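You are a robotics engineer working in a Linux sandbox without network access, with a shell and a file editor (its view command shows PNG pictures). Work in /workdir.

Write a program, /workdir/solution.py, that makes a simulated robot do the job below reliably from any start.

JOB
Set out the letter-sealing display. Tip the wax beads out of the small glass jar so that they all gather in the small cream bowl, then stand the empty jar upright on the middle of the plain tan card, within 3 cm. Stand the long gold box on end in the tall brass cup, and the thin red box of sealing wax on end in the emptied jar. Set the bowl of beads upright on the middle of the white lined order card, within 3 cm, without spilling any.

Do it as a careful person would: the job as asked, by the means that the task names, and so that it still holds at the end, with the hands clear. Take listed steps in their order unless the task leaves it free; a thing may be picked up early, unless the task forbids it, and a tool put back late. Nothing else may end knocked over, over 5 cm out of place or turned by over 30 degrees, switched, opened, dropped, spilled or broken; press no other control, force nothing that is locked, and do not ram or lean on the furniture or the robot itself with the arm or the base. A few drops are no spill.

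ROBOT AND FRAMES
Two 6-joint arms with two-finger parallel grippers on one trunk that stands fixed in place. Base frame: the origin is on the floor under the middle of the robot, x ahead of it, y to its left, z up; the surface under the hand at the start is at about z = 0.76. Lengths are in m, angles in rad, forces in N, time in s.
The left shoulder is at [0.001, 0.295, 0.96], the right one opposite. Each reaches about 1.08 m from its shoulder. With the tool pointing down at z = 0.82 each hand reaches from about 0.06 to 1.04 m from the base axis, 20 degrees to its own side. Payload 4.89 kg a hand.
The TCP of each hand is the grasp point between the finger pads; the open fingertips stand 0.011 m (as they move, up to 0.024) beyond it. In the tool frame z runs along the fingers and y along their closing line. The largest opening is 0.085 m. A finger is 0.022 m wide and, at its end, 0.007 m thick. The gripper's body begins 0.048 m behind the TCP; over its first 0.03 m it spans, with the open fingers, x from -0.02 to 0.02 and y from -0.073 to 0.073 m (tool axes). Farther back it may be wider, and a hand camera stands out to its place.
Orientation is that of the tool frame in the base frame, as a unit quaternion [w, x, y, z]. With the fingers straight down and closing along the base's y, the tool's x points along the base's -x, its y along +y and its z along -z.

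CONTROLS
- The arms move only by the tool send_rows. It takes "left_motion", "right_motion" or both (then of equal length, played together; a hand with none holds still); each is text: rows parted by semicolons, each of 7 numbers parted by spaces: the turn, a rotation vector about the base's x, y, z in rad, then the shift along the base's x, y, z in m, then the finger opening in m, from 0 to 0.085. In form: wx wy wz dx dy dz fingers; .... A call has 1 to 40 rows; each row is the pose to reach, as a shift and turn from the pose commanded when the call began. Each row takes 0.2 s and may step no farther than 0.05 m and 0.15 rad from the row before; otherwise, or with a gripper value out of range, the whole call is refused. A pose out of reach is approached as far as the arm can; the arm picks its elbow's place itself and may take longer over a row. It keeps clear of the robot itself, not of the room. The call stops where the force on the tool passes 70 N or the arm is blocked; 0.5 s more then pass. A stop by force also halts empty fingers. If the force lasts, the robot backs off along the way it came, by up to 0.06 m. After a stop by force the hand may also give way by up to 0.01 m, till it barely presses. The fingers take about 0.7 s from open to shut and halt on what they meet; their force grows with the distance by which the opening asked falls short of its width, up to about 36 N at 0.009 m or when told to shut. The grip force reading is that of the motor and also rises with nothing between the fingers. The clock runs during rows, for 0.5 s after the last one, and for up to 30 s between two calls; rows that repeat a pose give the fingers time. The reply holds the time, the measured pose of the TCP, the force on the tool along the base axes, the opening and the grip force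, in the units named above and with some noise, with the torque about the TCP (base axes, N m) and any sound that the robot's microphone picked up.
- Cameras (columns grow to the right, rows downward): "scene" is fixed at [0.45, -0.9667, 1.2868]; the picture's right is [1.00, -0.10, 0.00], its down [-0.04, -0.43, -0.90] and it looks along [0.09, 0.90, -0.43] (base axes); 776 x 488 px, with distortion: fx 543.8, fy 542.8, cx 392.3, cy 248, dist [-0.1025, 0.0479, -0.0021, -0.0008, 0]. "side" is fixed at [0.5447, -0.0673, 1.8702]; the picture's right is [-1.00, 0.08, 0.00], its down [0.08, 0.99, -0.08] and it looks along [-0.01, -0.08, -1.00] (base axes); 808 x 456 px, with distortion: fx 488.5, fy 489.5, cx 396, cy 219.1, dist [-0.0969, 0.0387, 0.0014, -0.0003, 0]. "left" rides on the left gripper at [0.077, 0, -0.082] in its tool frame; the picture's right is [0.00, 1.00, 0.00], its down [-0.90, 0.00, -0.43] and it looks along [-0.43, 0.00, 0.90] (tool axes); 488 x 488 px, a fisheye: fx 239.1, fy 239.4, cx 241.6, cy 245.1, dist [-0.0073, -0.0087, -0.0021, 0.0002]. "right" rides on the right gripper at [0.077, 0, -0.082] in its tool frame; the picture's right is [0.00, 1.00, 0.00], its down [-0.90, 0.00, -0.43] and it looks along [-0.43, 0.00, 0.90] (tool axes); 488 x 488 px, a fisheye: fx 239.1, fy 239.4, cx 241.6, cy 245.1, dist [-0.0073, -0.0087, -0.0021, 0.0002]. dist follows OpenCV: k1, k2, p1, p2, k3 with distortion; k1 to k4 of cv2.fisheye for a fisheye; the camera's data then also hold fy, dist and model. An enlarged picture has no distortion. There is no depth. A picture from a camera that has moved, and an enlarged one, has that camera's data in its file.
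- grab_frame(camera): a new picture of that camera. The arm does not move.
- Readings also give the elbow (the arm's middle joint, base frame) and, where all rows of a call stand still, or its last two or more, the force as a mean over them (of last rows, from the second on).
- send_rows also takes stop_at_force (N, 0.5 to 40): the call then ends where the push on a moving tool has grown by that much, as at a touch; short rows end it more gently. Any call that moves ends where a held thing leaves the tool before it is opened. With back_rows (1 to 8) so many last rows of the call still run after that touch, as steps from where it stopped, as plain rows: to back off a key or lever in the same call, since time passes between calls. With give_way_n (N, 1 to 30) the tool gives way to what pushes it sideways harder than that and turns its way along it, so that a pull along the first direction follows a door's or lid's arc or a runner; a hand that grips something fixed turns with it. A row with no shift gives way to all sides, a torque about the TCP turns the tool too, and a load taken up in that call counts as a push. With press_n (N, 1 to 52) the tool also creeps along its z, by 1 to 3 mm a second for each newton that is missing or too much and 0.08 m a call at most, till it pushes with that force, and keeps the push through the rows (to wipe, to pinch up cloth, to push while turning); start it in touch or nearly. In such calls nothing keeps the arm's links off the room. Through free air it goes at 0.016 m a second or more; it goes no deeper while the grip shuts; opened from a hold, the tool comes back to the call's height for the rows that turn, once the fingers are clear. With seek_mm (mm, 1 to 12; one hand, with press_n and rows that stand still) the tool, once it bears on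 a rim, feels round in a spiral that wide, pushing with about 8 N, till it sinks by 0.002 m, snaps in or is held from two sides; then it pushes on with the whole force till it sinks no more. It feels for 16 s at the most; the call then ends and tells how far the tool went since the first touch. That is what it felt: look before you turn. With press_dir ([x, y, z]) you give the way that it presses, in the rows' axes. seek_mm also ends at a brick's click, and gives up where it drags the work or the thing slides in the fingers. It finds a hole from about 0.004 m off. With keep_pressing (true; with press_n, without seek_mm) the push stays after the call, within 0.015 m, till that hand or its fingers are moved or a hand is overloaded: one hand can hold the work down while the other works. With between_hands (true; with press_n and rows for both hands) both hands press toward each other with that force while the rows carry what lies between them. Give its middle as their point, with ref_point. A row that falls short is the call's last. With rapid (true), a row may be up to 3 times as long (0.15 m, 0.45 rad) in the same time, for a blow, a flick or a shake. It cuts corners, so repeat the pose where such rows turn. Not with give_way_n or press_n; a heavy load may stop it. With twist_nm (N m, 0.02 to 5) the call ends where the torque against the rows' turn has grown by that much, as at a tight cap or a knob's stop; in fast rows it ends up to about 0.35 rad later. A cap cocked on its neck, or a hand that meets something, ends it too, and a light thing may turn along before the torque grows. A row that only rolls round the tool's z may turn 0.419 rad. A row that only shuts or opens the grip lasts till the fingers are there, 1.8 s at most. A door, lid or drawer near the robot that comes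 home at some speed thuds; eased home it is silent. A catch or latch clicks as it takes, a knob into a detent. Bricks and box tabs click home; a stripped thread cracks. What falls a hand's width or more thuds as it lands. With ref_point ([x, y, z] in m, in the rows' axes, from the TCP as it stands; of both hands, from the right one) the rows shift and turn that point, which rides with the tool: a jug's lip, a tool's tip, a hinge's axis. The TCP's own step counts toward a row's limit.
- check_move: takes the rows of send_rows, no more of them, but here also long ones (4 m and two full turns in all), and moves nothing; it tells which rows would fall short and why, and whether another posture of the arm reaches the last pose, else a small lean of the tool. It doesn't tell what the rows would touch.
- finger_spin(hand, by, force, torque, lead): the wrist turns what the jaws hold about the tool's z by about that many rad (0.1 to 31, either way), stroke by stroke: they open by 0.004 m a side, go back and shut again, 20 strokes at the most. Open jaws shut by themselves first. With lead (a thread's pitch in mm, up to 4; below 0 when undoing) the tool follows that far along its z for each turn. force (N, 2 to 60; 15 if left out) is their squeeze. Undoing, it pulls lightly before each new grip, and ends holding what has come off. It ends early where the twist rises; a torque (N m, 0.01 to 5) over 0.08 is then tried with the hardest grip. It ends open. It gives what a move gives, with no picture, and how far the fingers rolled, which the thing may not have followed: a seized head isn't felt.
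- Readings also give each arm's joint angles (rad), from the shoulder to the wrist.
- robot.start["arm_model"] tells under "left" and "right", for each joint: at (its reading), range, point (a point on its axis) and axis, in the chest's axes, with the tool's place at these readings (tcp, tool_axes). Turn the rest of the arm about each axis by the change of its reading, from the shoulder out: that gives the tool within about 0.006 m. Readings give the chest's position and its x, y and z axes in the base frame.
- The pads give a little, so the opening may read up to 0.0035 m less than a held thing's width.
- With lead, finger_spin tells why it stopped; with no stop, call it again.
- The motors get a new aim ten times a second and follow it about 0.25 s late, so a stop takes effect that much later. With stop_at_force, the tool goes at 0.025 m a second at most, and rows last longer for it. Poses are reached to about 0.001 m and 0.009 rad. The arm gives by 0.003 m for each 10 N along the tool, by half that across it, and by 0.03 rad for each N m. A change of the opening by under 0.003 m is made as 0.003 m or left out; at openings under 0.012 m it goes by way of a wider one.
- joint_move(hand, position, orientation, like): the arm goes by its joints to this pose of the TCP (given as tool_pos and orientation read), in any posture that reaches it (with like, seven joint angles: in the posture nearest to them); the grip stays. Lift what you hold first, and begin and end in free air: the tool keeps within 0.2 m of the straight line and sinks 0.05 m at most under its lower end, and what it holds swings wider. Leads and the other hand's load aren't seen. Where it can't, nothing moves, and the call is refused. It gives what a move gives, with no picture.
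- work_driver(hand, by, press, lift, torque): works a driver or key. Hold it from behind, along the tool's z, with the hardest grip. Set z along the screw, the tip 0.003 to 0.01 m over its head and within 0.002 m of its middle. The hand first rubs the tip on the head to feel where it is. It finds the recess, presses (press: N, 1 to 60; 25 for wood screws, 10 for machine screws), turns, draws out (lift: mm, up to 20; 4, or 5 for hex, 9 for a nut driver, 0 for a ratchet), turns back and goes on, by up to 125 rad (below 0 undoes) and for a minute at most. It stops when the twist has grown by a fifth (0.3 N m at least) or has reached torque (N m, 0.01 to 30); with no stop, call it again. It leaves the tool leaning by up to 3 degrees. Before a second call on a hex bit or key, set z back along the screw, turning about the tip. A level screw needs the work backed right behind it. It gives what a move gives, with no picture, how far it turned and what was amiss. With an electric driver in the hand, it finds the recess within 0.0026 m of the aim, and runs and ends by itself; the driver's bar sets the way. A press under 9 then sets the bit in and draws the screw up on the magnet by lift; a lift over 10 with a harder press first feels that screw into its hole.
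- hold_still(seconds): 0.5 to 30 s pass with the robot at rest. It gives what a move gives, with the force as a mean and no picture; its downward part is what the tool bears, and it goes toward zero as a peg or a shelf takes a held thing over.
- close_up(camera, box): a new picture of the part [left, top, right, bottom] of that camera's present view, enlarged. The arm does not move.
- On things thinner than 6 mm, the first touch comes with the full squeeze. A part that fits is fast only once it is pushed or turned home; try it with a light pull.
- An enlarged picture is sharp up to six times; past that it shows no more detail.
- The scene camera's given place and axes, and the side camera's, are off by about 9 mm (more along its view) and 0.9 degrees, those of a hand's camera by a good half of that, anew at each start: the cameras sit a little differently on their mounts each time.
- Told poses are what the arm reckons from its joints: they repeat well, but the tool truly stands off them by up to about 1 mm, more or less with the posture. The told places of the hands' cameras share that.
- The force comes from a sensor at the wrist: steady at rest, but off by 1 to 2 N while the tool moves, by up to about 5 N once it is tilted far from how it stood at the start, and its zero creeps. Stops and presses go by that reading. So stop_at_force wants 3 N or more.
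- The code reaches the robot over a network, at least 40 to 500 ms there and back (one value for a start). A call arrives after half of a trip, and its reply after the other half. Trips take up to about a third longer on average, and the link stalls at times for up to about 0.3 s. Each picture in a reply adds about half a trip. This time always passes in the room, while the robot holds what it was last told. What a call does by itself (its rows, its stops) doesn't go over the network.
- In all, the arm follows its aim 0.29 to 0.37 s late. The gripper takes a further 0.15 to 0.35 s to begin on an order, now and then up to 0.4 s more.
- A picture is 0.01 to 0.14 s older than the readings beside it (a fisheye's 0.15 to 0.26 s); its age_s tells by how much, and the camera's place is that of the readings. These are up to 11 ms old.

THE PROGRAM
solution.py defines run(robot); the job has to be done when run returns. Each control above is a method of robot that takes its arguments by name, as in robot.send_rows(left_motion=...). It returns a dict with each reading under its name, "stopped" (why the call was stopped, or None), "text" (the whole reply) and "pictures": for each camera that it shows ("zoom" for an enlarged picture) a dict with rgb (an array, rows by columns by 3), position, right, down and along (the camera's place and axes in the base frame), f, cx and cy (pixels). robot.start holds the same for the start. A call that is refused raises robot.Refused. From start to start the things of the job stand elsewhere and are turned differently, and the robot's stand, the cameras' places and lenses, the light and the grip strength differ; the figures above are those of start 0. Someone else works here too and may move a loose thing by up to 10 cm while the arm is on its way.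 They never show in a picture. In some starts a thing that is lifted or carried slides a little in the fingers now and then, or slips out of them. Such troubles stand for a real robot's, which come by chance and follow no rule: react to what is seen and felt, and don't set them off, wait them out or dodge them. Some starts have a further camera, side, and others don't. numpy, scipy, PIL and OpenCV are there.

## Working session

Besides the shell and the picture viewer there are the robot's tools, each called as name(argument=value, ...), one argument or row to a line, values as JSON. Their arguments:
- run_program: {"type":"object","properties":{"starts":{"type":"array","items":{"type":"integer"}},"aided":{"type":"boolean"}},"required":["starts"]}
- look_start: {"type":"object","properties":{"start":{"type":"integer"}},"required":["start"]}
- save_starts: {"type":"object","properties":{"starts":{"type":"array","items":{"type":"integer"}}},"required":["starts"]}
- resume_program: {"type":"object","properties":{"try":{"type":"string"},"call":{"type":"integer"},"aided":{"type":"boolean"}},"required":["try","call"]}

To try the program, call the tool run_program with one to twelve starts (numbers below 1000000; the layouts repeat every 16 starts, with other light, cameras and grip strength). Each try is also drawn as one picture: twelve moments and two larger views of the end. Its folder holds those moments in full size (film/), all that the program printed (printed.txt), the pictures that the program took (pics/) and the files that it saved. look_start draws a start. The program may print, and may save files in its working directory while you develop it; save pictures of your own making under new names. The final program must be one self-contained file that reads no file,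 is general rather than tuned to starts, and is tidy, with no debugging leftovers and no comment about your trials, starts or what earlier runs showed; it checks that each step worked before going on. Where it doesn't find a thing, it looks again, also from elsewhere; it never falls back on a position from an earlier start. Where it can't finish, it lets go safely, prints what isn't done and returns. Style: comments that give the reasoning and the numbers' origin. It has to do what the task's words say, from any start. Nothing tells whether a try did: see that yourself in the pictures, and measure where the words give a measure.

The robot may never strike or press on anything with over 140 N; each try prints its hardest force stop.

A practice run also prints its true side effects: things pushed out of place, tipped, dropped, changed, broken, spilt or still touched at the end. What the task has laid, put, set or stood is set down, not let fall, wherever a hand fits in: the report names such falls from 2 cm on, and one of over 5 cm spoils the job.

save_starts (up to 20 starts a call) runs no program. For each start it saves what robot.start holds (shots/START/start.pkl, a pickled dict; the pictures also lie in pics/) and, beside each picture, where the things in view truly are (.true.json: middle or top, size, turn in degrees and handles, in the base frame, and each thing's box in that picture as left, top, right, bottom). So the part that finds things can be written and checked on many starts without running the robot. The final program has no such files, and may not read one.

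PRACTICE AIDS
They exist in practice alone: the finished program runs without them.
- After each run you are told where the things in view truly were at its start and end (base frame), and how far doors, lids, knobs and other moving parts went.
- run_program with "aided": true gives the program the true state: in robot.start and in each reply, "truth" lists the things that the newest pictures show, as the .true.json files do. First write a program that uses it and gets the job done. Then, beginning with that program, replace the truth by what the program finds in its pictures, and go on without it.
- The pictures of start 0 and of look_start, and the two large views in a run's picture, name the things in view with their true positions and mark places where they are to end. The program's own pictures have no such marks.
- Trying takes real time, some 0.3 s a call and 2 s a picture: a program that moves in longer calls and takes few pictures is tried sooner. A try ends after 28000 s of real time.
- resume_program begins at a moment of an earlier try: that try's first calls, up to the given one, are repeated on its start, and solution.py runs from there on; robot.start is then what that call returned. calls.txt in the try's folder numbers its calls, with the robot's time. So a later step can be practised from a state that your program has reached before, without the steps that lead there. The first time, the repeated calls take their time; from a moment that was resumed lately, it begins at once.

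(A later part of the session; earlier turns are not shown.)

```bash
cd /workdir && ls && wc -l dev/*.py && cat dev/p0_head.py dev/p2_view.py
```

```text
bak
build.py
cal_test.py
camlib.py
dev
dev_v1
ds.py
ed.py
ib.sh
lv.py
lv2.py
m1.py
m2.py
m3.py
mont.py
off.py
pics
runs
shots
solution.py
start0
t1.py
t10.py
t11.py
t12.py
t13.py
t14.py
t15.py
t16.py
t17.py
t18.py
t19.py
t2.py
t20.py
t21.py
t22.py
t23.py
t24.py
t25.py
t26.py
t27.py
t28.py
t29.py
t3.py
t30.py
t31.py
t32.py
t33.py
t34.py
t35.py
t36.py
t37.py
t38.py
t39.py
t4.py
t40.py
t41.py
t5.py
t6.py
t7.py
t8.py
t9.py
truth.py
v
xb.sh
    37 dev/base0.py
    55 dev/dbg.py
    19 dev/e1.py
    30 dev/e2.py
    20 dev/e3.py
    39 dev/e4.py
    31 dev/e5.py
    42 dev/inj.py
    42 dev/p0_head.py
   157 dev/p1_arm.py
   245 dev/p2_view.py
   442 dev/p3_find.py
   219 dev/p4_plan.py
   602 dev/p5_job.py
    33 dev/resume.py
     4 dev/x1.py
     9 dev/x2.py
    10 dev/x3.py
  2036 total
from collections import Counter
from itertools import combinations, product

import numpy as np
import cv2
from scipy.optimize import least_squares
from scipy.spatial.transform import Rotation

TABLE = 0.76
UP = np.array([0.0, 0.0, 1.0])
OPEN = 0.085
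rad = np.radians
norm = np.linalg.norm


class Trouble(Exception):
    """A step did not work out; the message says what was seen or felt."""


def turn(vector):
    return Rotation.from_rotvec(vector).as_matrix()


def turn_of(matrix):
    return Rotation.from_matrix(matrix).as_rotvec()


def cross(a, b):
    """For single vectors; many times quicker than numpy's."""
    return np.array([a[1] * b[2] - a[2] * b[1], a[2] * b[0] - a[0] * b[2], a[0] * b[1] - a[1] * b[0]])


def level(heading):
    return np.array([np.cos(heading), np.sin(heading), 0.0])


def leaning(heading, lean, camera_up):
    """Tool axes with a level closing line and fingers `lean` off plumb, toward `heading`."""
    z = np.sin(lean) * level(heading) - np.cos(lean) * UP
    y = level(heading + np.pi / 2) * (-1 if camera_up else 1)
    return np.column_stack([cross(y, z), y, z])


# ---------------------------------------------------------------- the hand's shape

def tip_reach(opening):
    """How far the fingertips stand beyond the TCP: they swing on a 57.5 mm link (11 to 24 mm)."""
    return np.sqrt(0.0575 ** 2 - (opening / 2 - 0.0055) ** 2) - 0.033


def hand_balls(opening):
    """The gripper as balls (x, y, z, radius) in the tool frame, from its stated sizes and pictures."""
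    tip, half = tip_reach(opening), opening / 2
    pad = [(x, 0.0035, s, 0.0035) for x in (-0.0075, 0, 0.0075) for s in np.arange(0.0035, 0.035, 0.007)]
    # From 6.5 mm above the tip a bracket, 7 mm thick, backs the pad; it ends in the pins of the linkage.
    bracket = [(x, 0.0105, s, 0.0035) for x in (-0.0035, 0.0035) for s in np.arange(0.01, 0.04, 0.007)]
    pins = [(x, y, s, 0.006) for x in (-0.008, 0, 0.008) for y, s in ((0.007, 0.045), (0.016, 0.048), (0.025, 0.051))]
    side = [(x, half + y, tip - s, radius) for x, y, s, radius in pad + bracket + pins]
    side += [(0, half / 2 + 0.038, -0.052, 0.015), (0, half / 2 + 0.012, -0.05, 0.018), (0, 0.048, -0.08, 0.021)]
    middle = [(0, 0, -0.082, 0.03), (0, 0, -0.118, 0.04), (0, 0, -0.155, 0.04), (0, 0, -0.195, 0.045),
              (-0.04, 0, -0.103, 0.024), (0.08, 0, -0.102, 0.022)]
    return np.array(side + [(x, -y, z, r) for x, y, z, r in side] + middle)


def placed(balls, p, R):
    return np.column_stack([balls[:, :3] @ R.T + p, balls[:, 3]])


# ---------------------------------------------------------------- pictures

def camera_pose(picture):
    u, _, vt = np.linalg.svd(np.column_stack([picture["right"], picture["down"], picture["along"]]))
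    return np.array(picture["position"], float), u @ vt


class View:
    """One picture of a hand's camera: a fisheye picture, or a close-up, which has no distortion."""

    def __init__(self, picture, camera_in_tool, mount, opening):
        self.rgb = picture["rgb"].astype(np.float32)
        self.told = camera_pose(picture)
        self.tool_axes = self.told[1] @ camera_in_tool[1].T
        self.tool_at = self.told[0] - self.tool_axes @ camera_in_tool[0]
        self.focal = np.array([picture["f"], picture.get("fy", picture["f"])])
        self.middle = np.array([picture["cx"], picture["cy"]])
        self.bend = picture.get("dist")
        self.hand = hand_balls(opening)[:-1]
        self.set_mount(mount)
        self.mask()

    def set_mount(self, mount):
        """Correct the told pose by a turn and a shift in the camera's own axes."""
        self.R = self.told[1] @ turn(mount[:3])
        self.eye = self.told[0] + self.told[1] @ mount[3:]

    def mask(self):
        """Mark the pixels that show the room: not the lens's rim or the gripper."""
        rows, columns = self.rgb.shape[:2]
        off_middle = np.hypot(*np.meshgrid(np.arange(columns) - columns / 2, np.arange(rows) - rows / 2))
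        self.free = np.float32(off_middle < (np.inf if self.bend is None else 0.485 * columns))
        self.hide(placed(self.hand, self.tool_at, self.tool_axes))

    def hide(self, balls):
        """Leave out the pixels that show these balls, and 2 mm around them."""
        rows, columns = self.free.shape
        rays = self.own_ray(np.dstack(np.meshgrid(np.arange(0.5, columns, 2), np.arange(0.5, rows, 2))))
        middles = (balls[:, :3] - self.eye) @ self.R
        edge = np.sqrt(np.maximum(norm(middles, axis=1) ** 2 - (balls[:, 3] + 0.002) ** 2, 0))
        free = np.float32(np.all(rays @ middles.T < edge, axis=-1))
        self.free *= cv2.resize(free, (columns, rows), interpolation=cv2.INTER_NEAREST)

    def stretch(self, angle):
        if self.bend is None:
            return np.tan(angle) / angle
        a2, k = angle * angle, self.bend
        return 1 + a2 * (k[0] + a2 * (k[1] + a2 * (k[2] + a2 * k[3])))

    def pixel(self, points):
        q = (points - self.eye) @ self.R
        out = np.hypot(q[..., 0], q[..., 1]) + 1e-12
        angle = np.minimum(np.arctan2(out, q[..., 2]), 1.5)
        return q[..., :2] * (angle * self.stretch(angle) / out)[..., None] * self.focal + self.middle

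    def own_ray(self, pixels):
        m = (np.asarray(pixels, float) - self.middle) / self.focal
        out = np.hypot(m[..., 0], m[..., 1]) + 1e-12
        angle = np.arctan(out)
        for _ in range(0 if self.bend is None else 6):
            angle = out / self.stretch(angle)
        return np.concatenate([m * (np.sin(angle) / out)[..., None], np.cos(angle)[..., None]], -1)

    def at_pixels(self, pixels, blur=0.0):
        """Colours at a 2-d array of pixel places, and whether each shows the room."""
        image = cv2.GaussianBlur(self.rgb, (0, 0), blur) if blur > 0.3 else self.rgb
        u, v = (np.ascontiguousarray(pixels[..., k], np.float32) for k in (0, 1))
        return cv2.remap(image, u, v, cv2.INTER_LINEAR), cv2.remap(self.free, u, v, cv2.INTER_LINEAR) > 0.99

    def colours(self, points):
        return self.at_pixels(self.pixel(points))

    def plan(self, grid, z):
        """The picture redrawn from straight above, true to scale for whatever lies at height z."""
        coarse = np.dstack([grid.coarse, np.full(grid.coarse.shape[:2], z)])
        pixels = cv2.resize(self.pixel(coarse).astype(np.float32), grid.shape[::-1])
        rgb, free = self.at_pixels(pixels, 0.4 * grid.cell * self.focal[0] / max(self.eye[2] - z, 0.08))
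        free[:3], free[-3:], free[:, :3], free[:, -3:] = False, False, False, False
        return rgb, free


class Grid:
    """Square cells on the table; rows run along x, columns along y."""

    def __init__(self, low, high, cell):
        self.cell = cell
        blocks = np.ceil((np.array(high) - low) / (4 * cell)).astype(int)
        self.shape = tuple(4 * blocks)
        lay = lambda n, size: np.dstack(np.meshgrid(*[low[k] + (np.arange(n[k]) + 0.5) * size for k in (0, 1)],
                                                    indexing="ij"))
        self.xy, self.coarse = lay(self.shape, cell), lay(blocks, 4 * cell)

    def distance(self, place):
        return np.hypot(self.xy[..., 0] - place[0], self.xy[..., 1] - place[1]).astype(np.float32)


def calibrate(views):
    """Find how a hand's camera really sits: rays to the same mark in two pictures have to meet."""
    sift, marks, pairs = cv2.SIFT_create(contrastThreshold=0.015), [], []
    for view in views:
        room = cv2.erode(view.free, np.ones((21, 21))).astype(np.uint8)
        keys, looks = sift.detectAndCompute(view.rgb.mean(2).astype(np.uint8), room)
        if len(keys) < 10:
            raise Trouble("a hand's camera shows nothing to go by")
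        # OpenCV's SIFT reports places a quarter pixel too far right and down.
        marks.append((view.own_ray(np.array([k.pt for k in keys]) - 0.25), np.sqrt(looks / looks.sum(1)[:, None])))
    for i, j in combinations(range(len(views)), 2):
        alike = marks[i][1] @ marks[j][1].T
        best = alike.argmax(1)
        gaps = 1 + np.partition(-alike, 1, axis=1)[:, :2]
        good = (alike.argmax(0)[best] == np.arange(len(best))) & (gaps[:, 0] < 0.72 * gaps[:, 1])
        pairs += [(i, j, *marks[i][0][k], *marks[j][0][best[k]]) for k in np.nonzero(good)[0]]
    pairs = np.array(pairs)
    first, second = pairs[:, :2].T.astype(int)

    def misses(mount):
        for view in views:
            view.set_mount(mount)
        axes, eyes = np.array([v.R for v in views]), np.array([v.eye for v in views])
        a = np.einsum("nij,nj->ni", axes[first], pairs[:, 2:5])
        b = np.einsum("nij,nj->ni", axes[second], pairs[:, 5:8])
        base, n = eyes[second] - eyes[first], np.cross(a, b)
        size = norm(n, axis=1) + 1e-9
        along_a, along_b = ((np.cross(base, ray) * n).sum(1) / size ** 2 for ray in (b, a))
        return (base * n).sum(1) / size / np.hypot(along_a, along_b), eyes[first, 2] + along_a * a[:, 2]

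    # A match is good to about half a pixel (0.002 rad); mounts are off by up to about 0.02 rad and 0.02 m.
    mount = np.zeros(6)
    for limit in (0.06, 0.015, 0.006, 0.004):
        miss, height = misses(mount)
        kept = (abs(miss) < limit) & (abs(height - TABLE - 0.1) < 0.15)
        if kept.sum() < 100:
            raise Trouble("too few marks to calibrate a hand's camera")
        mount = least_squares(lambda m: np.concatenate([misses(m)[0][kept] / 0.002, m / 0.03]), mount,
                              loss="soft_l1", f_scale=limit / 0.008, x_scale=0.01).x
    for view in views:
        view.set_mount(mount)
        view.mask()
    return mount


def outside(across, along):
    """Signed distance to a corner, from the signed distances to its two faces."""
    return np.hypot(np.maximum(across, 0), np.maximum(along, 0)) + np.minimum(np.maximum(across, along), 0)


class Relief:
    """What stands on the table besides the job's things: each cell at the height where all views agree."""

    grid = Grid((0.16, -0.56), (1.12, 0.56), 0.0025)
    heights = np.arange(TABLE, TABLE + 0.18, 0.005)

    def __init__(self, views, things):
        self.layer, self.sure = self.sweep(views)
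        self.leave_out(things)

    def leave_out(self, things):
        """Take these things out of the relief: they are known better by their outlines, and they move."""
        layer, sure = self.layer, self.sure
        points = np.dstack([self.grid.xy, self.heights[layer]])
        for thing in things:
            around, over = thing.beside(points), points[..., 2] - thing.top[2]
            if thing.kind.round:
                sure &= (around > 0.012) | ((around > 0) & (over > 0.02))
            elif thing.kind.solid:
                sure &= (around > 0.008) | ((around > -0.003) & (over > 0.008))
        # Chance matches are single cells, or specks of about a square centimetre thrice as high as all around them.
        shifts = list(product(range(-3, 4), repeat=2))
        sure = sure & (sum(np.roll(sure, s, (0, 1)) & (abs(np.roll(layer, s, (0, 1)) - layer) <= 1) for s in shifts) >= 7)
        company = [cv2.boxFilter(np.float32(sure & (3 * layer > k)), -1, (25, 25), normalize=False)
                   for k in range(len(self.heights))]
        sure &= np.take_along_axis(np.array(company), layer[None], 0)[0] >= 24
        way_to = lambda cells: cv2.distanceTransform((~cells).astype(np.uint8), cv2.DIST_L2, 5).clip(0, 200)
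        # Plain faces only match along their edges and print; a gap too narrow for a finger is filled in.
        solid = [cv2.morphologyEx(np.uint8(sure & (layer >= k)), cv2.MORPH_CLOSE, np.ones((5, 5))) > 0
                 for k in range(len(self.heights))]
        # The matching window, which reaches two cells to each side, draws every outline that much too fat.
        self.flat = (np.dstack([way_to(cells) - way_to(~cells) for cells in solid]) + 1.8) * self.grid.cell

    def cells(self, places):
        index = np.rint((places - self.grid.xy[0, 0]) / self.grid.cell).astype(int)
        return tuple(np.clip(index[..., k], 0, self.grid.shape[k] - 1) for k in (0, 1))

    def sweep(self, views):
        """For each cell the index of its best height, and whether something is sure to be there."""
        grid, heights = self.grid, self.heights
        mean = lambda image: cv2.blur(image, (5, 5))
        near = [grid.distance(view.eye) < 0.33 for view in views]
        agree = []
        for z in heights:
            total, squares, count = (np.zeros(grid.shape, np.float32) for _ in range(3))
            for view, close in zip(views, near):
                rgb, free = view.plan(grid, z)
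                seen = close & (cv2.erode(free.astype(np.uint8), np.ones((7, 7))) > 0)
                grey = np.sqrt(0.5 * (rgb[..., 0] + rgb[..., 1]))
                detail = grey - mean(grey)
                detail *= seen / np.sqrt(np.abs(mean(detail * detail)) + 0.15 ** 2)
                total, squares, count = total + detail, squares + detail * detail, count + seen
            # Mean correlation over all pairs of views; few views agree by chance, so they count for less.
            agree.append((total * total - squares) / (count * (count - 1) + 10))
        scores = np.array([mean(layer) for layer in agree])
        layer, best = scores.argmax(0), scores.max(0)
        # Near the cameras the views overlap less and chance matches are more common.
        least = np.interp(heights[layer], (TABLE + 0.11, TABLE + 0.17), (0.23, 0.36))
        sure = (best > least) & (np.take_along_axis(np.array(agree), layer[None], 0)[0] > least) & (layer >= 2)
        # A ghost is made of edges that lie elsewhere: along its lines of sight there is a better match.
        points = np.column_stack([grid.xy[sure], heights[layer[sure]]])
        votes, voters = 0, 0
        for view, close in zip(views, near):
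            along = (heights - view.eye[2]) / (points[:, 2:] - view.eye[2])
            rows, columns = self.cells(view.eye[:2] + along[..., None] * (points[:, None, :2] - view.eye[:2]))
            rival = scores[np.arange(len(heights)), rows, columns].max(1)
            voter = close[sure] & view.colours(points[None])[1][0]
            votes, voters = votes + (voter & (rival < best[sure] + 0.03)), voters + voter
        sure[sure] = (votes >= 3) & (2 * votes > voters)
        return layer, sure

    def gap(self, points):
        return outside(self.flat[self.cells(points[..., :2])], points[..., 2:] - self.heights).min(-1)
```

```bash
cd /workdir && cat dev/p3_find.py
```

```text
# ---------------------------------------------------------------- finding things

class Kind:
    """What a thing looks like from above: the outline of its top, that top's height and its colour.

    size is (radius,) for a rim or (length, width) for a flat top. A thin rim shows as a bright line,
    any other outline as the edge of a bright or a dark patch. tint holds the least red level and the ranges
    of green/red and of blue/green, wide enough for the cameras' casts.
    """

    def __init__(self, name, size, height, tint, edge="bright", inked=False, border=0.0):
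        self.name, self.size, self.height, self.tint = name, size, height, tint
        self.inked, self.border = inked, border
        self.thin, self.sign = edge == "line", -1 if edge == "dark" else 1
        self.round, self.solid = len(size) == 1, height > 0.005
        if self.round:
            self.normals = np.array([level(a) for a in np.linspace(0, 2 * np.pi, 96, endpoint=False)])
            self.outline = size[0] * self.normals
            self.sides = np.arange(96) // 24
        else:
            rows = []
            for side in range(4):
                out, along = level(side * np.pi / 2), level((side + 1) * np.pi / 2)
                half = size[1 - side % 2] / 2 - 0.002
                rows += [(*(out * size[side % 2] / 2 + along * s), *out, side)
                         for s in np.linspace(-half, half, int(8 + 2 * half / 0.005))]
            self.outline, self.normals, self.sides = np.split(np.array(rows), [3, 6], axis=1)
            self.sides = self.sides.ravel()
        # A vessel's colour is read near its rim, clear of what it may hold.
        scales = (0.78, 0.84, 0.9) if self.round else (0.15, 0.3, 0.45, 0.6, 0.72)
        self.inside = np.array([self.outline * scale for scale in scales])

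    def tinted(self, rgb):
        """0 to 1: how well each colour suits this thing."""
        least, green, blue = self.tint
        r, g, b = (rgb[..., k] + 1 for k in range(3))
        within = lambda x, span: np.clip(1 - np.maximum(span[0] - x, x - span[1]) / 0.07, 0, 1)
        return np.clip((r - 0.7 * least) / (0.3 * least), 0, 1) * within(g / r, green) * within(b / g, blue)


GOLD, RED = (110, (0.67, 0.88), (0.42, 0.63)), (70, (0.2, 0.5), (0.55, 1.05))
JAR = Kind("glass jar", (0.0305,), 0.085, (1, (0.0, 1.1), (0.6, 1.15)), edge="line")
# Through the mouth of the empty jar, its foot shows as a second ring.
EMPTY_JAR = Kind(JAR.name, JAR.size, JAR.height, JAR.tint, edge="line")
EMPTY_JAR.outline = np.vstack([JAR.outline, 0.0295 * JAR.normals - 0.083 * UP])
EMPTY_JAR.normals = np.vstack([JAR.normals, JAR.normals])
BOWL = Kind("cream bowl", (0.0555,), 0.049, (120, (0.76, 1.02), (0.68, 0.98)))
CUP = Kind("brass cup", (0.0426,), 0.099, (25, (0.42, 0.68), (0.0, 0.42)), edge="line")
TAN_CARD = Kind("tan card", (0.127, 0.076), 0.001, (150, (0.74, 1.0), (0.64, 0.87)))
ORDER_CARD = Kind("order card", (0.148, 0.105), 0.001, (170, (0.88, 1.1), (0.9, 1.08)), inked=True)
# A box may lie on either of its long faces.
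GOLD_BOX = [Kind("gold box", (0.1, a), b, GOLD) for a, b in ((0.038, 0.031), (0.031, 0.038))]
RED_BOX = [Kind("red box", (0.108, a), b, RED, border=0.0019) for a, b in ((0.014, 0.046), (0.046, 0.014))]
# What shows of a box that stands in its vessel.
ENDS = {"gold box": Kind("gold box", (0.038, 0.031), 0.104, (80, (0.6, 0.88), (0.38, 0.65))),
        "red box": Kind("red box", (0.046, 0.014), 0.112, (50, (0.3, 0.68), (0.55, 1.05)), edge="dark")}


class Thing:
    """A kind at a pose: `top` is the middle of its outline, `axes` are its length, width and up."""

    def __init__(self, kind, top, axes=np.eye(3)):
        self.kind, self.top, self.axes = kind, np.array(top, float), axes

    def world(self, points):
        return points @ self.axes.T + self.top

    def moved(self, shift, spin=np.zeros(3)):
        return Thing(self.kind, self.top + shift, turn(spin) @ self.axes)

    def swung(self, pivot, spin):
        lever = self.top - pivot
        return self.moved(turn(spin) @ lever - lever, spin)

    def grounded(self):
        """The same thing, let down on the table."""
        middle = self.top - self.kind.height / 2 * self.axes[:, 2]
        yaw = np.arctan2(-self.axes[0, 1], self.axes[1, 1])
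        return Thing(self.kind, [*middle[:2], TABLE + self.kind.height], turn(yaw * UP))

    def carried(self, p, R):
        """From the tool frame to the base frame, with the tool at (p, R)."""
        return Thing(self.kind, R @ self.top + p, R @ self.axes)

    def in_hand(self, p, R):
        return self.carried(-R.T @ p, R.T)

    def apart(self, other):
        """The most that a point of the outline lies off the other one's, whichever way round."""
        gaps = norm(self.world(self.kind.outline)[:, None] - other.world(other.kind.outline), axis=-1)
        ends = abs(self.axes[:, 0] @ other.axes[:, 1]) * self.kind.size[0] / 2
        coarse = gaps.min(1).max() - 0.003
        return max(norm(self.top - other.top), coarse, 0 if self.kind.round else ends)

    def tool_pose(self, load):
        """Where the tool has to be for its load to lie here."""
        R = self.axes @ load.axes.T
        return self.top - R @ load.top, R

    def balls(self, spacing=0.008, radius=0.003):
        """Balls on its outside, at most `spacing` apart."""
        kind = self.kind
        span = lambda size: np.linspace(-size / 2, size / 2, int(size / spacing) + 2)
        depths = span(kind.height) + kind.height / 2
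        if kind.round:
            ring = kind.outline[::max(1, int(spacing * 15 / kind.size[0]))]
            # The bowl is close to a half ball, the other vessels are cylinders.
            scales = np.sqrt(1 - (depths / 0.056) ** 2) if kind is BOWL else np.ones(len(depths))
            points = np.vstack([ring * scale - depth * UP for depth, scale in zip(depths, scales)])
        else:
            points = np.stack(np.meshgrid(span(kind.size[0]), span(kind.size[1]), -depths), -1).reshape(-1, 3)
        return np.column_stack([self.world(points), np.full(len(points), radius)])

    def beside(self, points):
        """How far points lie outside its outline, seen along its up axis."""
        own = abs((points - self.top) @ self.axes)
        if self.kind.round:
            return np.hypot(own[..., 0], own[..., 1]) - self.kind.size[0]
        return outside(own[..., 0] - self.kind.size[0] / 2, own[..., 1] - self.kind.size[1] / 2)

    def gap(self, points):
        half = self.kind.height / 2
        return outside(self.beside(points), abs((points - self.top) @ self.axes[:, 2] + half) - half)


def brightness(rgb):
    """Red and green tell all these things from the table; the root evens out bright and dim light."""
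    return np.sqrt(0.6 * rgb[..., 0] + 0.4 * rgb[..., 1] + 4)


def edge_fields(kind, grey):
    """Unit-size edge directions, and the weights with which an outline of given normals reads them."""
    grey = cv2.GaussianBlur(grey, (0, 0), 0.8)
    slope = lambda image, axis: np.gradient(image, axis=axis)
    gx, gy = slope(grey, 0), slope(grey, 1)
    if kind.thin:
        fields = -np.dstack([slope(gx, 0), np.sqrt(2, dtype=np.float32) * slope(gx, 1), slope(gy, 1)])
        return fields / np.sqrt((fields ** 2).sum(2, keepdims=True) + 0.1 ** 2)
    fields = -kind.sign * np.dstack([gx, gy])
    return fields / np.sqrt((fields ** 2).sum(2, keepdims=True) + 0.3 ** 2)


def candidates(kind, views, grid, count):
    """The places where a kind's outline and colour best match the views, all redrawn at its height."""
    z = TABLE + kind.height
    total, weight = 0, 0
    for view in views:
        rgb, free = view.plan(grid, z)
        # A view counts less the more it looks from the side, where a thing's flanks blur its outline.
        share = cv2.erode(free.astype(np.float32), np.ones((5, 5))) / (
            1 + (grid.distance(view.eye) / (0.7 * float(view.eye[2] - z))) ** 4)
        total = total + np.dstack([edge_fields(kind, brightness(rgb)), kind.tinted(rgb)]) * share[..., None]
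        weight = weight + share
    layers = cv2.split((total / (weight + 0.03)[..., None]).astype(np.float32))
    reach = int(norm(kind.outline, axis=1).max() / grid.cell) + 2

    def summed(layer, points, values):
        kernel = np.zeros((2 * reach + 1,) * 2, np.float32)
        np.add.at(kernel, tuple(np.rint(points[:, :2] / grid.cell).astype(int).T + reach), values / len(points))
        return cv2.filter2D(layer, -1, kernel, borderType=cv2.BORDER_CONSTANT)

    best, yaws = np.full(grid.shape, -9.0), np.zeros(grid.shape)
    for yaw in [0.0] if kind.round else rad(np.arange(0, 180, 4)):
        R = turn(yaw * UP)
        nx, ny = (kind.normals @ R.T).T[:2]
        reads = [nx * nx, np.sqrt(2) * nx * ny, ny * ny] if kind.thin else [nx, ny]
        score = sum(summed(layer, kind.outline @ R.T, read) for layer, read in zip(layers, reads))
        score += 0.4 * summed(layers[-1], kind.inside.reshape(-1, 3) @ R.T, 1.0)
        yaws[score > best], best = yaw, np.maximum(score, best)
    found = []
    for _ in range(count):
        cell = np.unravel_index(best.argmax(), grid.shape)
        found.append(Thing(kind, [*grid.xy[cell], z], turn(yaws[cell] * UP)))
        best[grid.distance(grid.xy[cell]) < 0.015] = -9
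    return found


def edges(thing, view, reach):
    """Search across the outline for its edge: its pixels and normals, and where it is in view and clear."""
    kind, step = thing.kind, 0.00025
    points, normals = thing.world(kind.outline), kind.normals @ thing.axes.T
    width = max(norm(thing.top - view.eye) / view.focal[0], 0.0005)
    gap = int(round((max(1.5 * width, 0.002 if kind is CUP else 0.003) if kind.thin else 1.3 * width) / step))
    count = int(reach / step)
    offsets = np.arange(-count - gap, count + gap + 1) * step
    rgb, free = view.colours(points[:, None] + offsets[:, None] * normals[:, None])
    rgb = cv2.GaussianBlur(np.dstack([brightness(rgb), np.sqrt(rgb + 4)]), (0, 0), sigmaX=0.5 * width / step, sigmaY=0.5)
    inner, here, outer = rgb[:, :-2 * gap], rgb[:, gap:-gap], rgb[:, 2 * gap:]
    if kind.thin:
        # Over a glaring card a glass rim only stands out in blue; against white paper the cup's is just a step.
        answer = (here - 0.5 * (inner + outer) - 0.25 * abs(inner - outer))[..., [0, 3]].mean(-1)
        if kind is CUP:
            answer = np.maximum(answer, 0.2 * (outer - inner)[..., 0])
    else:
        # Against glare or white paper the step goes the other way, or is one of colour; it counts for half.
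        answer = np.maximum(kind.sign * (inner - outer)[..., 0], 0.5 * abs(inner - outer).max(-1))
    offsets = offsets[gap:-gap]
    pick = (answer * (1 - 0.4 * (offsets / reach) ** 2)).argmax(1)
    peak = answer[np.arange(len(points)), pick]
    # The middle of the peak, to less than a step.
    near = np.clip(answer - 0.7 * peak[:, None], 1e-9, None) * (abs(offsets - offsets[pick, None]) < 0.0015)
    spots = points + ((near @ offsets) / near.sum(1))[:, None] * normals
    pixels = view.pixel(spots)
    tangent = view.pixel(spots + 0.001 * np.cross(thing.axes[:, 2], normals)) - pixels
    across = tangent[:, ::-1] * [1, -1] / norm(tangent, axis=1, keepdims=True)
    seen = free.all(1)
    return pixels, across, seen, seen & (peak > (0.15 if kind.thin else 0.5))


# A freedom is a shift and a turn, of the size by which a fit may well be off at its start.
ANYHOW = np.diag([0.004, 0.004, 0.004, 0.07, 0.07, 0.07])
ON_TABLE = ANYHOW[[0, 1, 5]]
SURE, CERTAIN = 0.72, 0.87


def fit(thing, *views, freedoms=ON_TABLE):
    """Pull the outline onto the edges in the views; also tells which points are in view, and which on an edge."""
    kind, x = thing.kind, np.zeros(len(freedoms))
    metres = np.repeat([norm(thing.top - view.eye) / view.focal[0] for view in views], len(kind.outline))
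    at = lambda x: thing.moved(*np.split(x @ freedoms, 2))
    drawn = lambda points: np.vstack([view.pixel(points) for view in views])
    for reach in (0.005, 0.0025, 0.002):
        pixels, across, seen, sharp = map(np.concatenate, zip(*[edges(at(x), view, reach) for view in views]))
        misses = lambda x: ((drawn(at(x).world(kind.outline)) - pixels) * across).sum(1) * metres
        slopes = np.column_stack([misses(x + 0.1 * unit) - misses(x) for unit in np.eye(len(x))]) / 0.1
        for _ in range(5):
            # Edges share their errors with their neighbours, so each counts as good to only 2 mm.
            weights = sharp / (1 + (4 * misses(x) / reach) ** 2) / 0.002 ** 2
            x = x - np.linalg.solve(slopes.T * weights @ slopes + np.eye(len(x)), slopes.T * weights @ misses(x) + x)
    # Bright things bloom by about a pixel; the bowl is hand-made and a millimetre out of round.
    return at(x), seen, sharp & (abs(misses(x)) < 0.0008 + 0.6 * metres + (0.001 if kind is BOWL else 0))


def shares(kind, seen, hit):
    """For each side or quarter of an outline that is in view, how much of it lies on an edge."""
    quarters = [kind.sides == k for k in range(4) if seen[kind.sides == k].sum() >= 4]
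    return [hit[quarter].sum() / seen[quarter].sum() for quarter in quarters]


def rated(thing, view):
    """A candidate, fitted to a view and scored from 0 to 1.

    The score is the share of the outline that lies on an edge, with extra weight on its worst quarter,
    lowered where the colours in and around it are wrong.
    """
    kind = thing.kind
    thing, seen, hit = fit(thing, view)
    sides = shares(kind, seen, hit)
    inside, free = view.colours(thing.world(kind.inside))
    if len(sides) < 3 or free.sum() < 20:
        return 0.0, thing
    score = (0.6 * np.mean(sides) + 0.4 * min(sides)) * (0.6 + 0.1 * len(sides))
    score *= min(1.0, 0.4 + seen.mean()) * (0.2 + 0.8 * min(1.0, kind.tinted(inside)[free].mean() / 0.6))
    if not kind.thin:
        # Where the same colour goes on beyond the outline, this is part of something larger.
        beyond = view.colours(thing.world(kind.outline + 0.005 * kind.normals)[None])[0][0]
        alike = norm(beyond / np.median(inside[free], axis=0).clip(20) - 1, axis=1) < 0.35
        score *= 1 - 0.8 * max(0.0, (alike & seen).sum() / seen.sum() - 0.1)
    return score * (inked(thing, view) if kind.inked else 1.0), thing


def track(thing, view):
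    """The thing, if a view bears out that it is still where it was; part of its outline is enough for that."""
    fitted, seen, hit = fit(thing, view)
    #DBG
    track.last = (seen.mean(), hit.sum() / max(seen.sum(), 1), fitted.apart(thing))
    #END
    # The long sides of a box would still fit if it had been moved along them; its ends would not.
    sides = [] if thing.kind.round else shares(thing.kind, seen, hit)
    fits = seen.mean() > 0.3 and hit.sum() > 0.7 * seen.sum() and min(sides, default=1) > 0.4
    return fitted if fits and fitted.apart(thing) < 0.007 else None


def inked(thing, view):
    """1 for a card with rules and writing on it, 0.3 for a blank one."""
    half = np.array(thing.kind.size) / 2 - 0.008
    x, y = np.meshgrid(*[np.arange(-h, h, 0.001) for h in half])
    rgb, free = view.colours(thing.world(np.dstack([x, y, 0 * x])))
    grey = cv2.GaussianBlur(rgb.mean(2), (0, 0), 1.0)
    paper = cv2.morphologyEx(grey, cv2.MORPH_CLOSE, np.ones((11, 11)))
    marks = (grey < 0.95 * paper) & (cv2.erode(free.astype(np.uint8), np.ones((15, 15))) > 0)
    return 0.3 + 0.7 * min(1.0, marks.mean() / 0.01)


def beads(vessel, view):
    """The share of a vessel's floor that red beads cover; one bead is about 2 % of the jar's."""
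    x, y = np.meshgrid(*[np.arange(-0.026, 0.0265, 0.001)] * 2)
    rgb, free = view.colours(np.dstack([x, y, 0 * x]) + [*vessel.top[:2], TABLE + 0.008])
    return np.mean((rgb[..., 1] < 0.55 * rgb[..., 0])[free & (np.hypot(x, y) < 0.026)].tolist() or 0)


def find(kinds, views, near=None, within=0.15):
    """(score, thing) of the best match, on the whole table or near a place."""
    grid = Grid((0.12, -0.62), (1.16, 0.56), 0.002) if near is None else \
        Grid(near[:2] - within - 0.08, near[:2] + within + 0.08, 0.002)
    found = []
    for kind in kinds:
        for thing in candidates(kind, views, grid, 4):
            found.append((0.0, thing))
            if near is None or norm(thing.top[:2] - near[:2]) < within:
                showing = [v for v in views if v.colours(thing.world(kind.outline)[None])[1].mean() > 0.4]
                showing.sort(key=lambda v: norm(v.eye[:2] - thing.top[:2]))
                found += [rated(thing, view) for view in showing[:3]]
    #DBG
    find.all = sorted(found, key=lambda match: -match[0])
    #END
    return max(found, key=lambda match: match[0])


def fallen(kinds, views, near):
    """Likely poses of a box that may lie anyhow near a place, on top of other things too.

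    All of it lies where every view shows its colour, and that space ends close round it.
    """
    grid, kind = Grid(near[:2] - 0.18, near[:2] + 0.18, 0.003), kinds[0]
    hull = np.zeros((*grid.shape, 44))
    for k in range(1, 43):
        plans = [view.plan(grid, TABLE + k * grid.cell) for view in views]
        tint = sum(kind.tinted(rgb) * free for rgb, free in plans)
        hull[..., k] = (tint / np.maximum(sum(free for _, free in plans), 2)) ** 3
    corner, half = np.append(grid.xy[0, 0], TABLE), np.append(kind.size, kind.height) / 2
    lattice = np.array(list(product(np.linspace(-1, 1, 9), (-1, 0, 1), (-1, 0, 1))))
    shell = lattice[abs(lattice).max(1) == 1]
    points = np.vstack([lattice * (half - 0.002), shell * half + 0.005 * np.trunc(shell)])
    weights = np.concatenate([np.full(len(lattice), 1 / len(lattice)), np.full(len(shell), -0.7 / len(shell))])

    def worth(middles, turns):
        cells = np.rint((points @ turns.inv().as_matrix() + middles[:, None] - corner) / grid.cell).astype(int)
        return hull[tuple(cells.clip(0, np.array(hull.shape) - 1).T)].T @ weights

    # Many tries at once start in that space and climb by ever smaller random steps, from 15 mm and 0.3 rad down.
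    dice, count = np.random.default_rng(0), 500
    chance = hull.ravel() ** 2 + 1e-9
    starts = np.unravel_index(dice.choice(hull.size, count, p=chance / chance.sum()), hull.shape)
    middles = corner + grid.cell * np.column_stack(starts)
    turns = Rotation.from_euler("xyz", dice.uniform(-1, 1, (count, 3)) * [np.pi, 0.4, np.pi])
    best = worth(middles, turns)
    for size in np.geomspace(1, 0.07, 200):
        steps = size * dice.normal(size=(count, 6)) * (dice.random((count, 6)) < 0.4)
        tried = middles + 0.015 * steps[:, :3], turns * Rotation.from_rotvec(steps[:, 3:] * [0.6, 0.3, 0.3])
        value = worth(*tried)
        better = np.nonzero(value > best)[0]
        middles[better], turns[better], best[better] = tried[0][better], tried[1][better], value[better]
    found = []
    for k in np.argsort(-best)[:100]:
        # Of its four long faces, the one that looks up counts as its top.
        rolls = [turns[k].as_matrix() @ turn(quarter * np.pi / 2 * level(0)) for quarter in range(4)]
        quarter = np.argmax([axes[2, 2] for axes in rolls])
        kind, axes = kinds[quarter % 2], rolls[quarter]
        box = Thing(kind, middles[k] + kind.height / 2 * axes[:, 2], axes)
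        if axes[2, 2] > 0.6 and all(box.apart(other) > 0.005 for other in found):
            found.append(box)
    return found[:8]


# ---------------------------------------------------------------- how a load lies in the fingers

def stripe(box, view, panel):
    """Measure a held box's upper face in a view: on the red box, the panel inside the gold border.

    The view is redrawn on the plane of `box`, in which the face, about `panel` wide, need no longer lie.
    Returns the places along that plane where the face comes out of the fingers and where it ends, and
    its widths there; None if no such stripe shows.
    """
    length, width = box.kind.size
    cell, half = width / 140, 105
    along, across = np.arange(-length / 2, length / 2 + 0.025, 0.0004), np.arange(-half, half + 1) * cell
    x, y = np.meshgrid(along, across, indexing="ij")
    rgb, free = view.colours(box.world(np.dstack([x, y, 0 * x])))
    first = np.nonzero(~free[:, 25:-25].all(1) & (along < 0.02))[0].max(initial=0) + 1
    along, rows = along[first:], np.arange(len(along) - first)
    gap = max(2, int(round(1.2 * norm(box.top - view.eye) / view.focal[0] / cell)))
    root = cv2.GaussianBlur(np.sqrt(rgb[first:] + 4), (0, 0), sigmaX=gap / 3, sigmaY=1)
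    step = norm(np.roll(root, gap, 1) - np.roll(root, -gap, 1), axis=-1)
    # Sheen changes the colour smoothly, so the face's sides are the first sharp steps out from its middle.
    sides = np.array([step[:, half::-1], step[:, half:]])
    crossed = np.maximum.accumulate(np.pad(sides, ((0, 0), (0, 0), (2 * gap + 1, 0))), axis=2)[..., :half + 1]
    # Creases in the gold box's foil are steps too, but weaker ones than its sides.
    edge = sides / (sides + 1.5) / (1 + (crossed / np.maximum(2.5, 0 if box.kind.border else sides)) ** 2)
    # Try all pairs of straight sides: the face may be from a third farther off to a fifth nearer.
    ends = np.array(list(product(*[np.arange(least, 1.25, 0.012) for least in (0.68, 0.5)])))
    scale = ends[:, :1] + (ends[:, 1:] - ends[:, :1]) * rows / rows[-1]
    signs, foot, best = np.array([-1, 1])[:, None, None], (view.eye - box.top) @ box.axes[:, 1], -np.inf
    for offset in np.linspace(-0.002, 0.002, 11):
        tried = np.rint((scale * panel / 2 + signs * (offset + foot * (1 - scale))) / cell).astype(int).clip(0, half)
        left, right = edge[0, rows, tried[0]], edge[1, rows, tried[1]]
        runs = np.cumsum(left + right + np.minimum(left, right) - 0.7, axis=1)
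        if runs.max() > best:
            k = runs.max(1).argmax()
            best, run, columns = runs.max(), runs[k], tried[:, k]
    # It ends where the sides end and the colour down the middle first jumps; a border makes two jumps in 2 mm.
    middle = np.median(root[:, half - 25:half + 26], axis=1)
    jump = np.pad(norm(middle[4:] - middle[:-4], axis=1), 2)
    passed = np.maximum.accumulate(np.pad(jump, (9, 0)))[:-9]
    last = np.argmax(run + 30 * jump ** 2 / (jump ** 2 + 1) - 30 * passed ** 2 / (passed ** 2 + 16))
    if last < 30 or run[last] < 0.1 * last:
        return None
    last += np.argmax(jump[last - 9:last + 3] > 0.4 * jump[last]) - 9
    last += np.argmax(np.diff(jump[last:], append=0) < 0)
    # The sides to less than a cell, and the straight lines through them.
    window = (columns[..., None] + np.arange(-gap - 1, gap + 2)).clip(0, half)[:, :last - 5]
    peaks = np.take_along_axis(sides[:, :last - 5], window, 2)
    near = np.clip(peaks - 0.6 * peaks.max(2, keepdims=True), 1e-9, None)
    places = (near * window).sum(2) / near.sum(2)
    trust = np.take_along_axis(edge[:, :last - 5], np.rint(places[..., None]).astype(int), 2)[..., 0]
    miss, widths = places - columns[:, :last - 5], 0
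    for side in (0, 1):
        for _ in range(4):
            line = np.polyfit(rows[:last - 5], places[side], 1, w=trust[side] / (1 + (miss[side] / 1.5) ** 2) + 1e-6)
            miss[side] = places[side] - np.polyval(line, rows[:last - 5])
        widths = widths + cell * np.polyval(line, [0, last])
    #DBG
    stripe.last = (rgb[first:], last, run[last] / last, [(-places[0] * cell, trust[0]), (places[1] * cell, trust[1])], across)
    #END
    return along[[0, last]], widths


def from_stripe(box, view, places, widths, panel):
    """Where a box lies that shows as this stripe: each end is as much farther off as it looks too narrow."""
    near, far = (view.eye + (box.world(np.array([place, 0, 0])) - view.eye) * panel / width
                 for place, width in zip(places, widths))
    side = box.axes[:, 1]
    length = far - near - ((far - near) @ side) * side
    length /= norm(length)
    top = far - (box.kind.size[0] - box.kind.size[1] + panel) / 2 * length
    return Thing(box.kind, top - ((top - box.top) @ side) * side, np.column_stack([length, side, cross(length, side)]))


def settled(vessel, view, empty):
    """A held vessel as a view shows it. It can only have slid, most likely down, and turned between the pads."""
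    x, y, z = view.tool_axes.T
    freedoms = np.array([(*0.004 * x, 0, 0, 0), (*0.004 * z, 0, 0, 0), (0, 0, 0, *0.04 * y)])
    rings, fits = Thing(EMPTY_JAR, vessel.top, vessel.axes) if empty else vessel, []
    # The rim alone hardly tells a turn; but a full vessel hangs plumb by its weight.
    for drop, angle in product((0, 0.007, 0.014, 0.021), np.linspace(-0.48, 0.48, 13) if empty else [0]):
        fitted, seen, hit = fit(rings.swung(view.tool_at, angle * y).moved(-drop * UP), view, freedoms=freedoms)
        # Of fits that are about as good, the one with the least change wins.
        change = norm(fitted.top - vessel.top) + 0.1 * norm(fitted.axes[:, 2] - vessel.axes[:, 2])
        fits.append((hit.sum() - 500 * change, hit.sum() > max(30, 0.6 * seen.sum()), fitted))
    _, sure, fitted = max(fits, key=lambda found: found[0])
    return Thing(vessel.kind, fitted.top, fitted.axes) if sure else vessel
```

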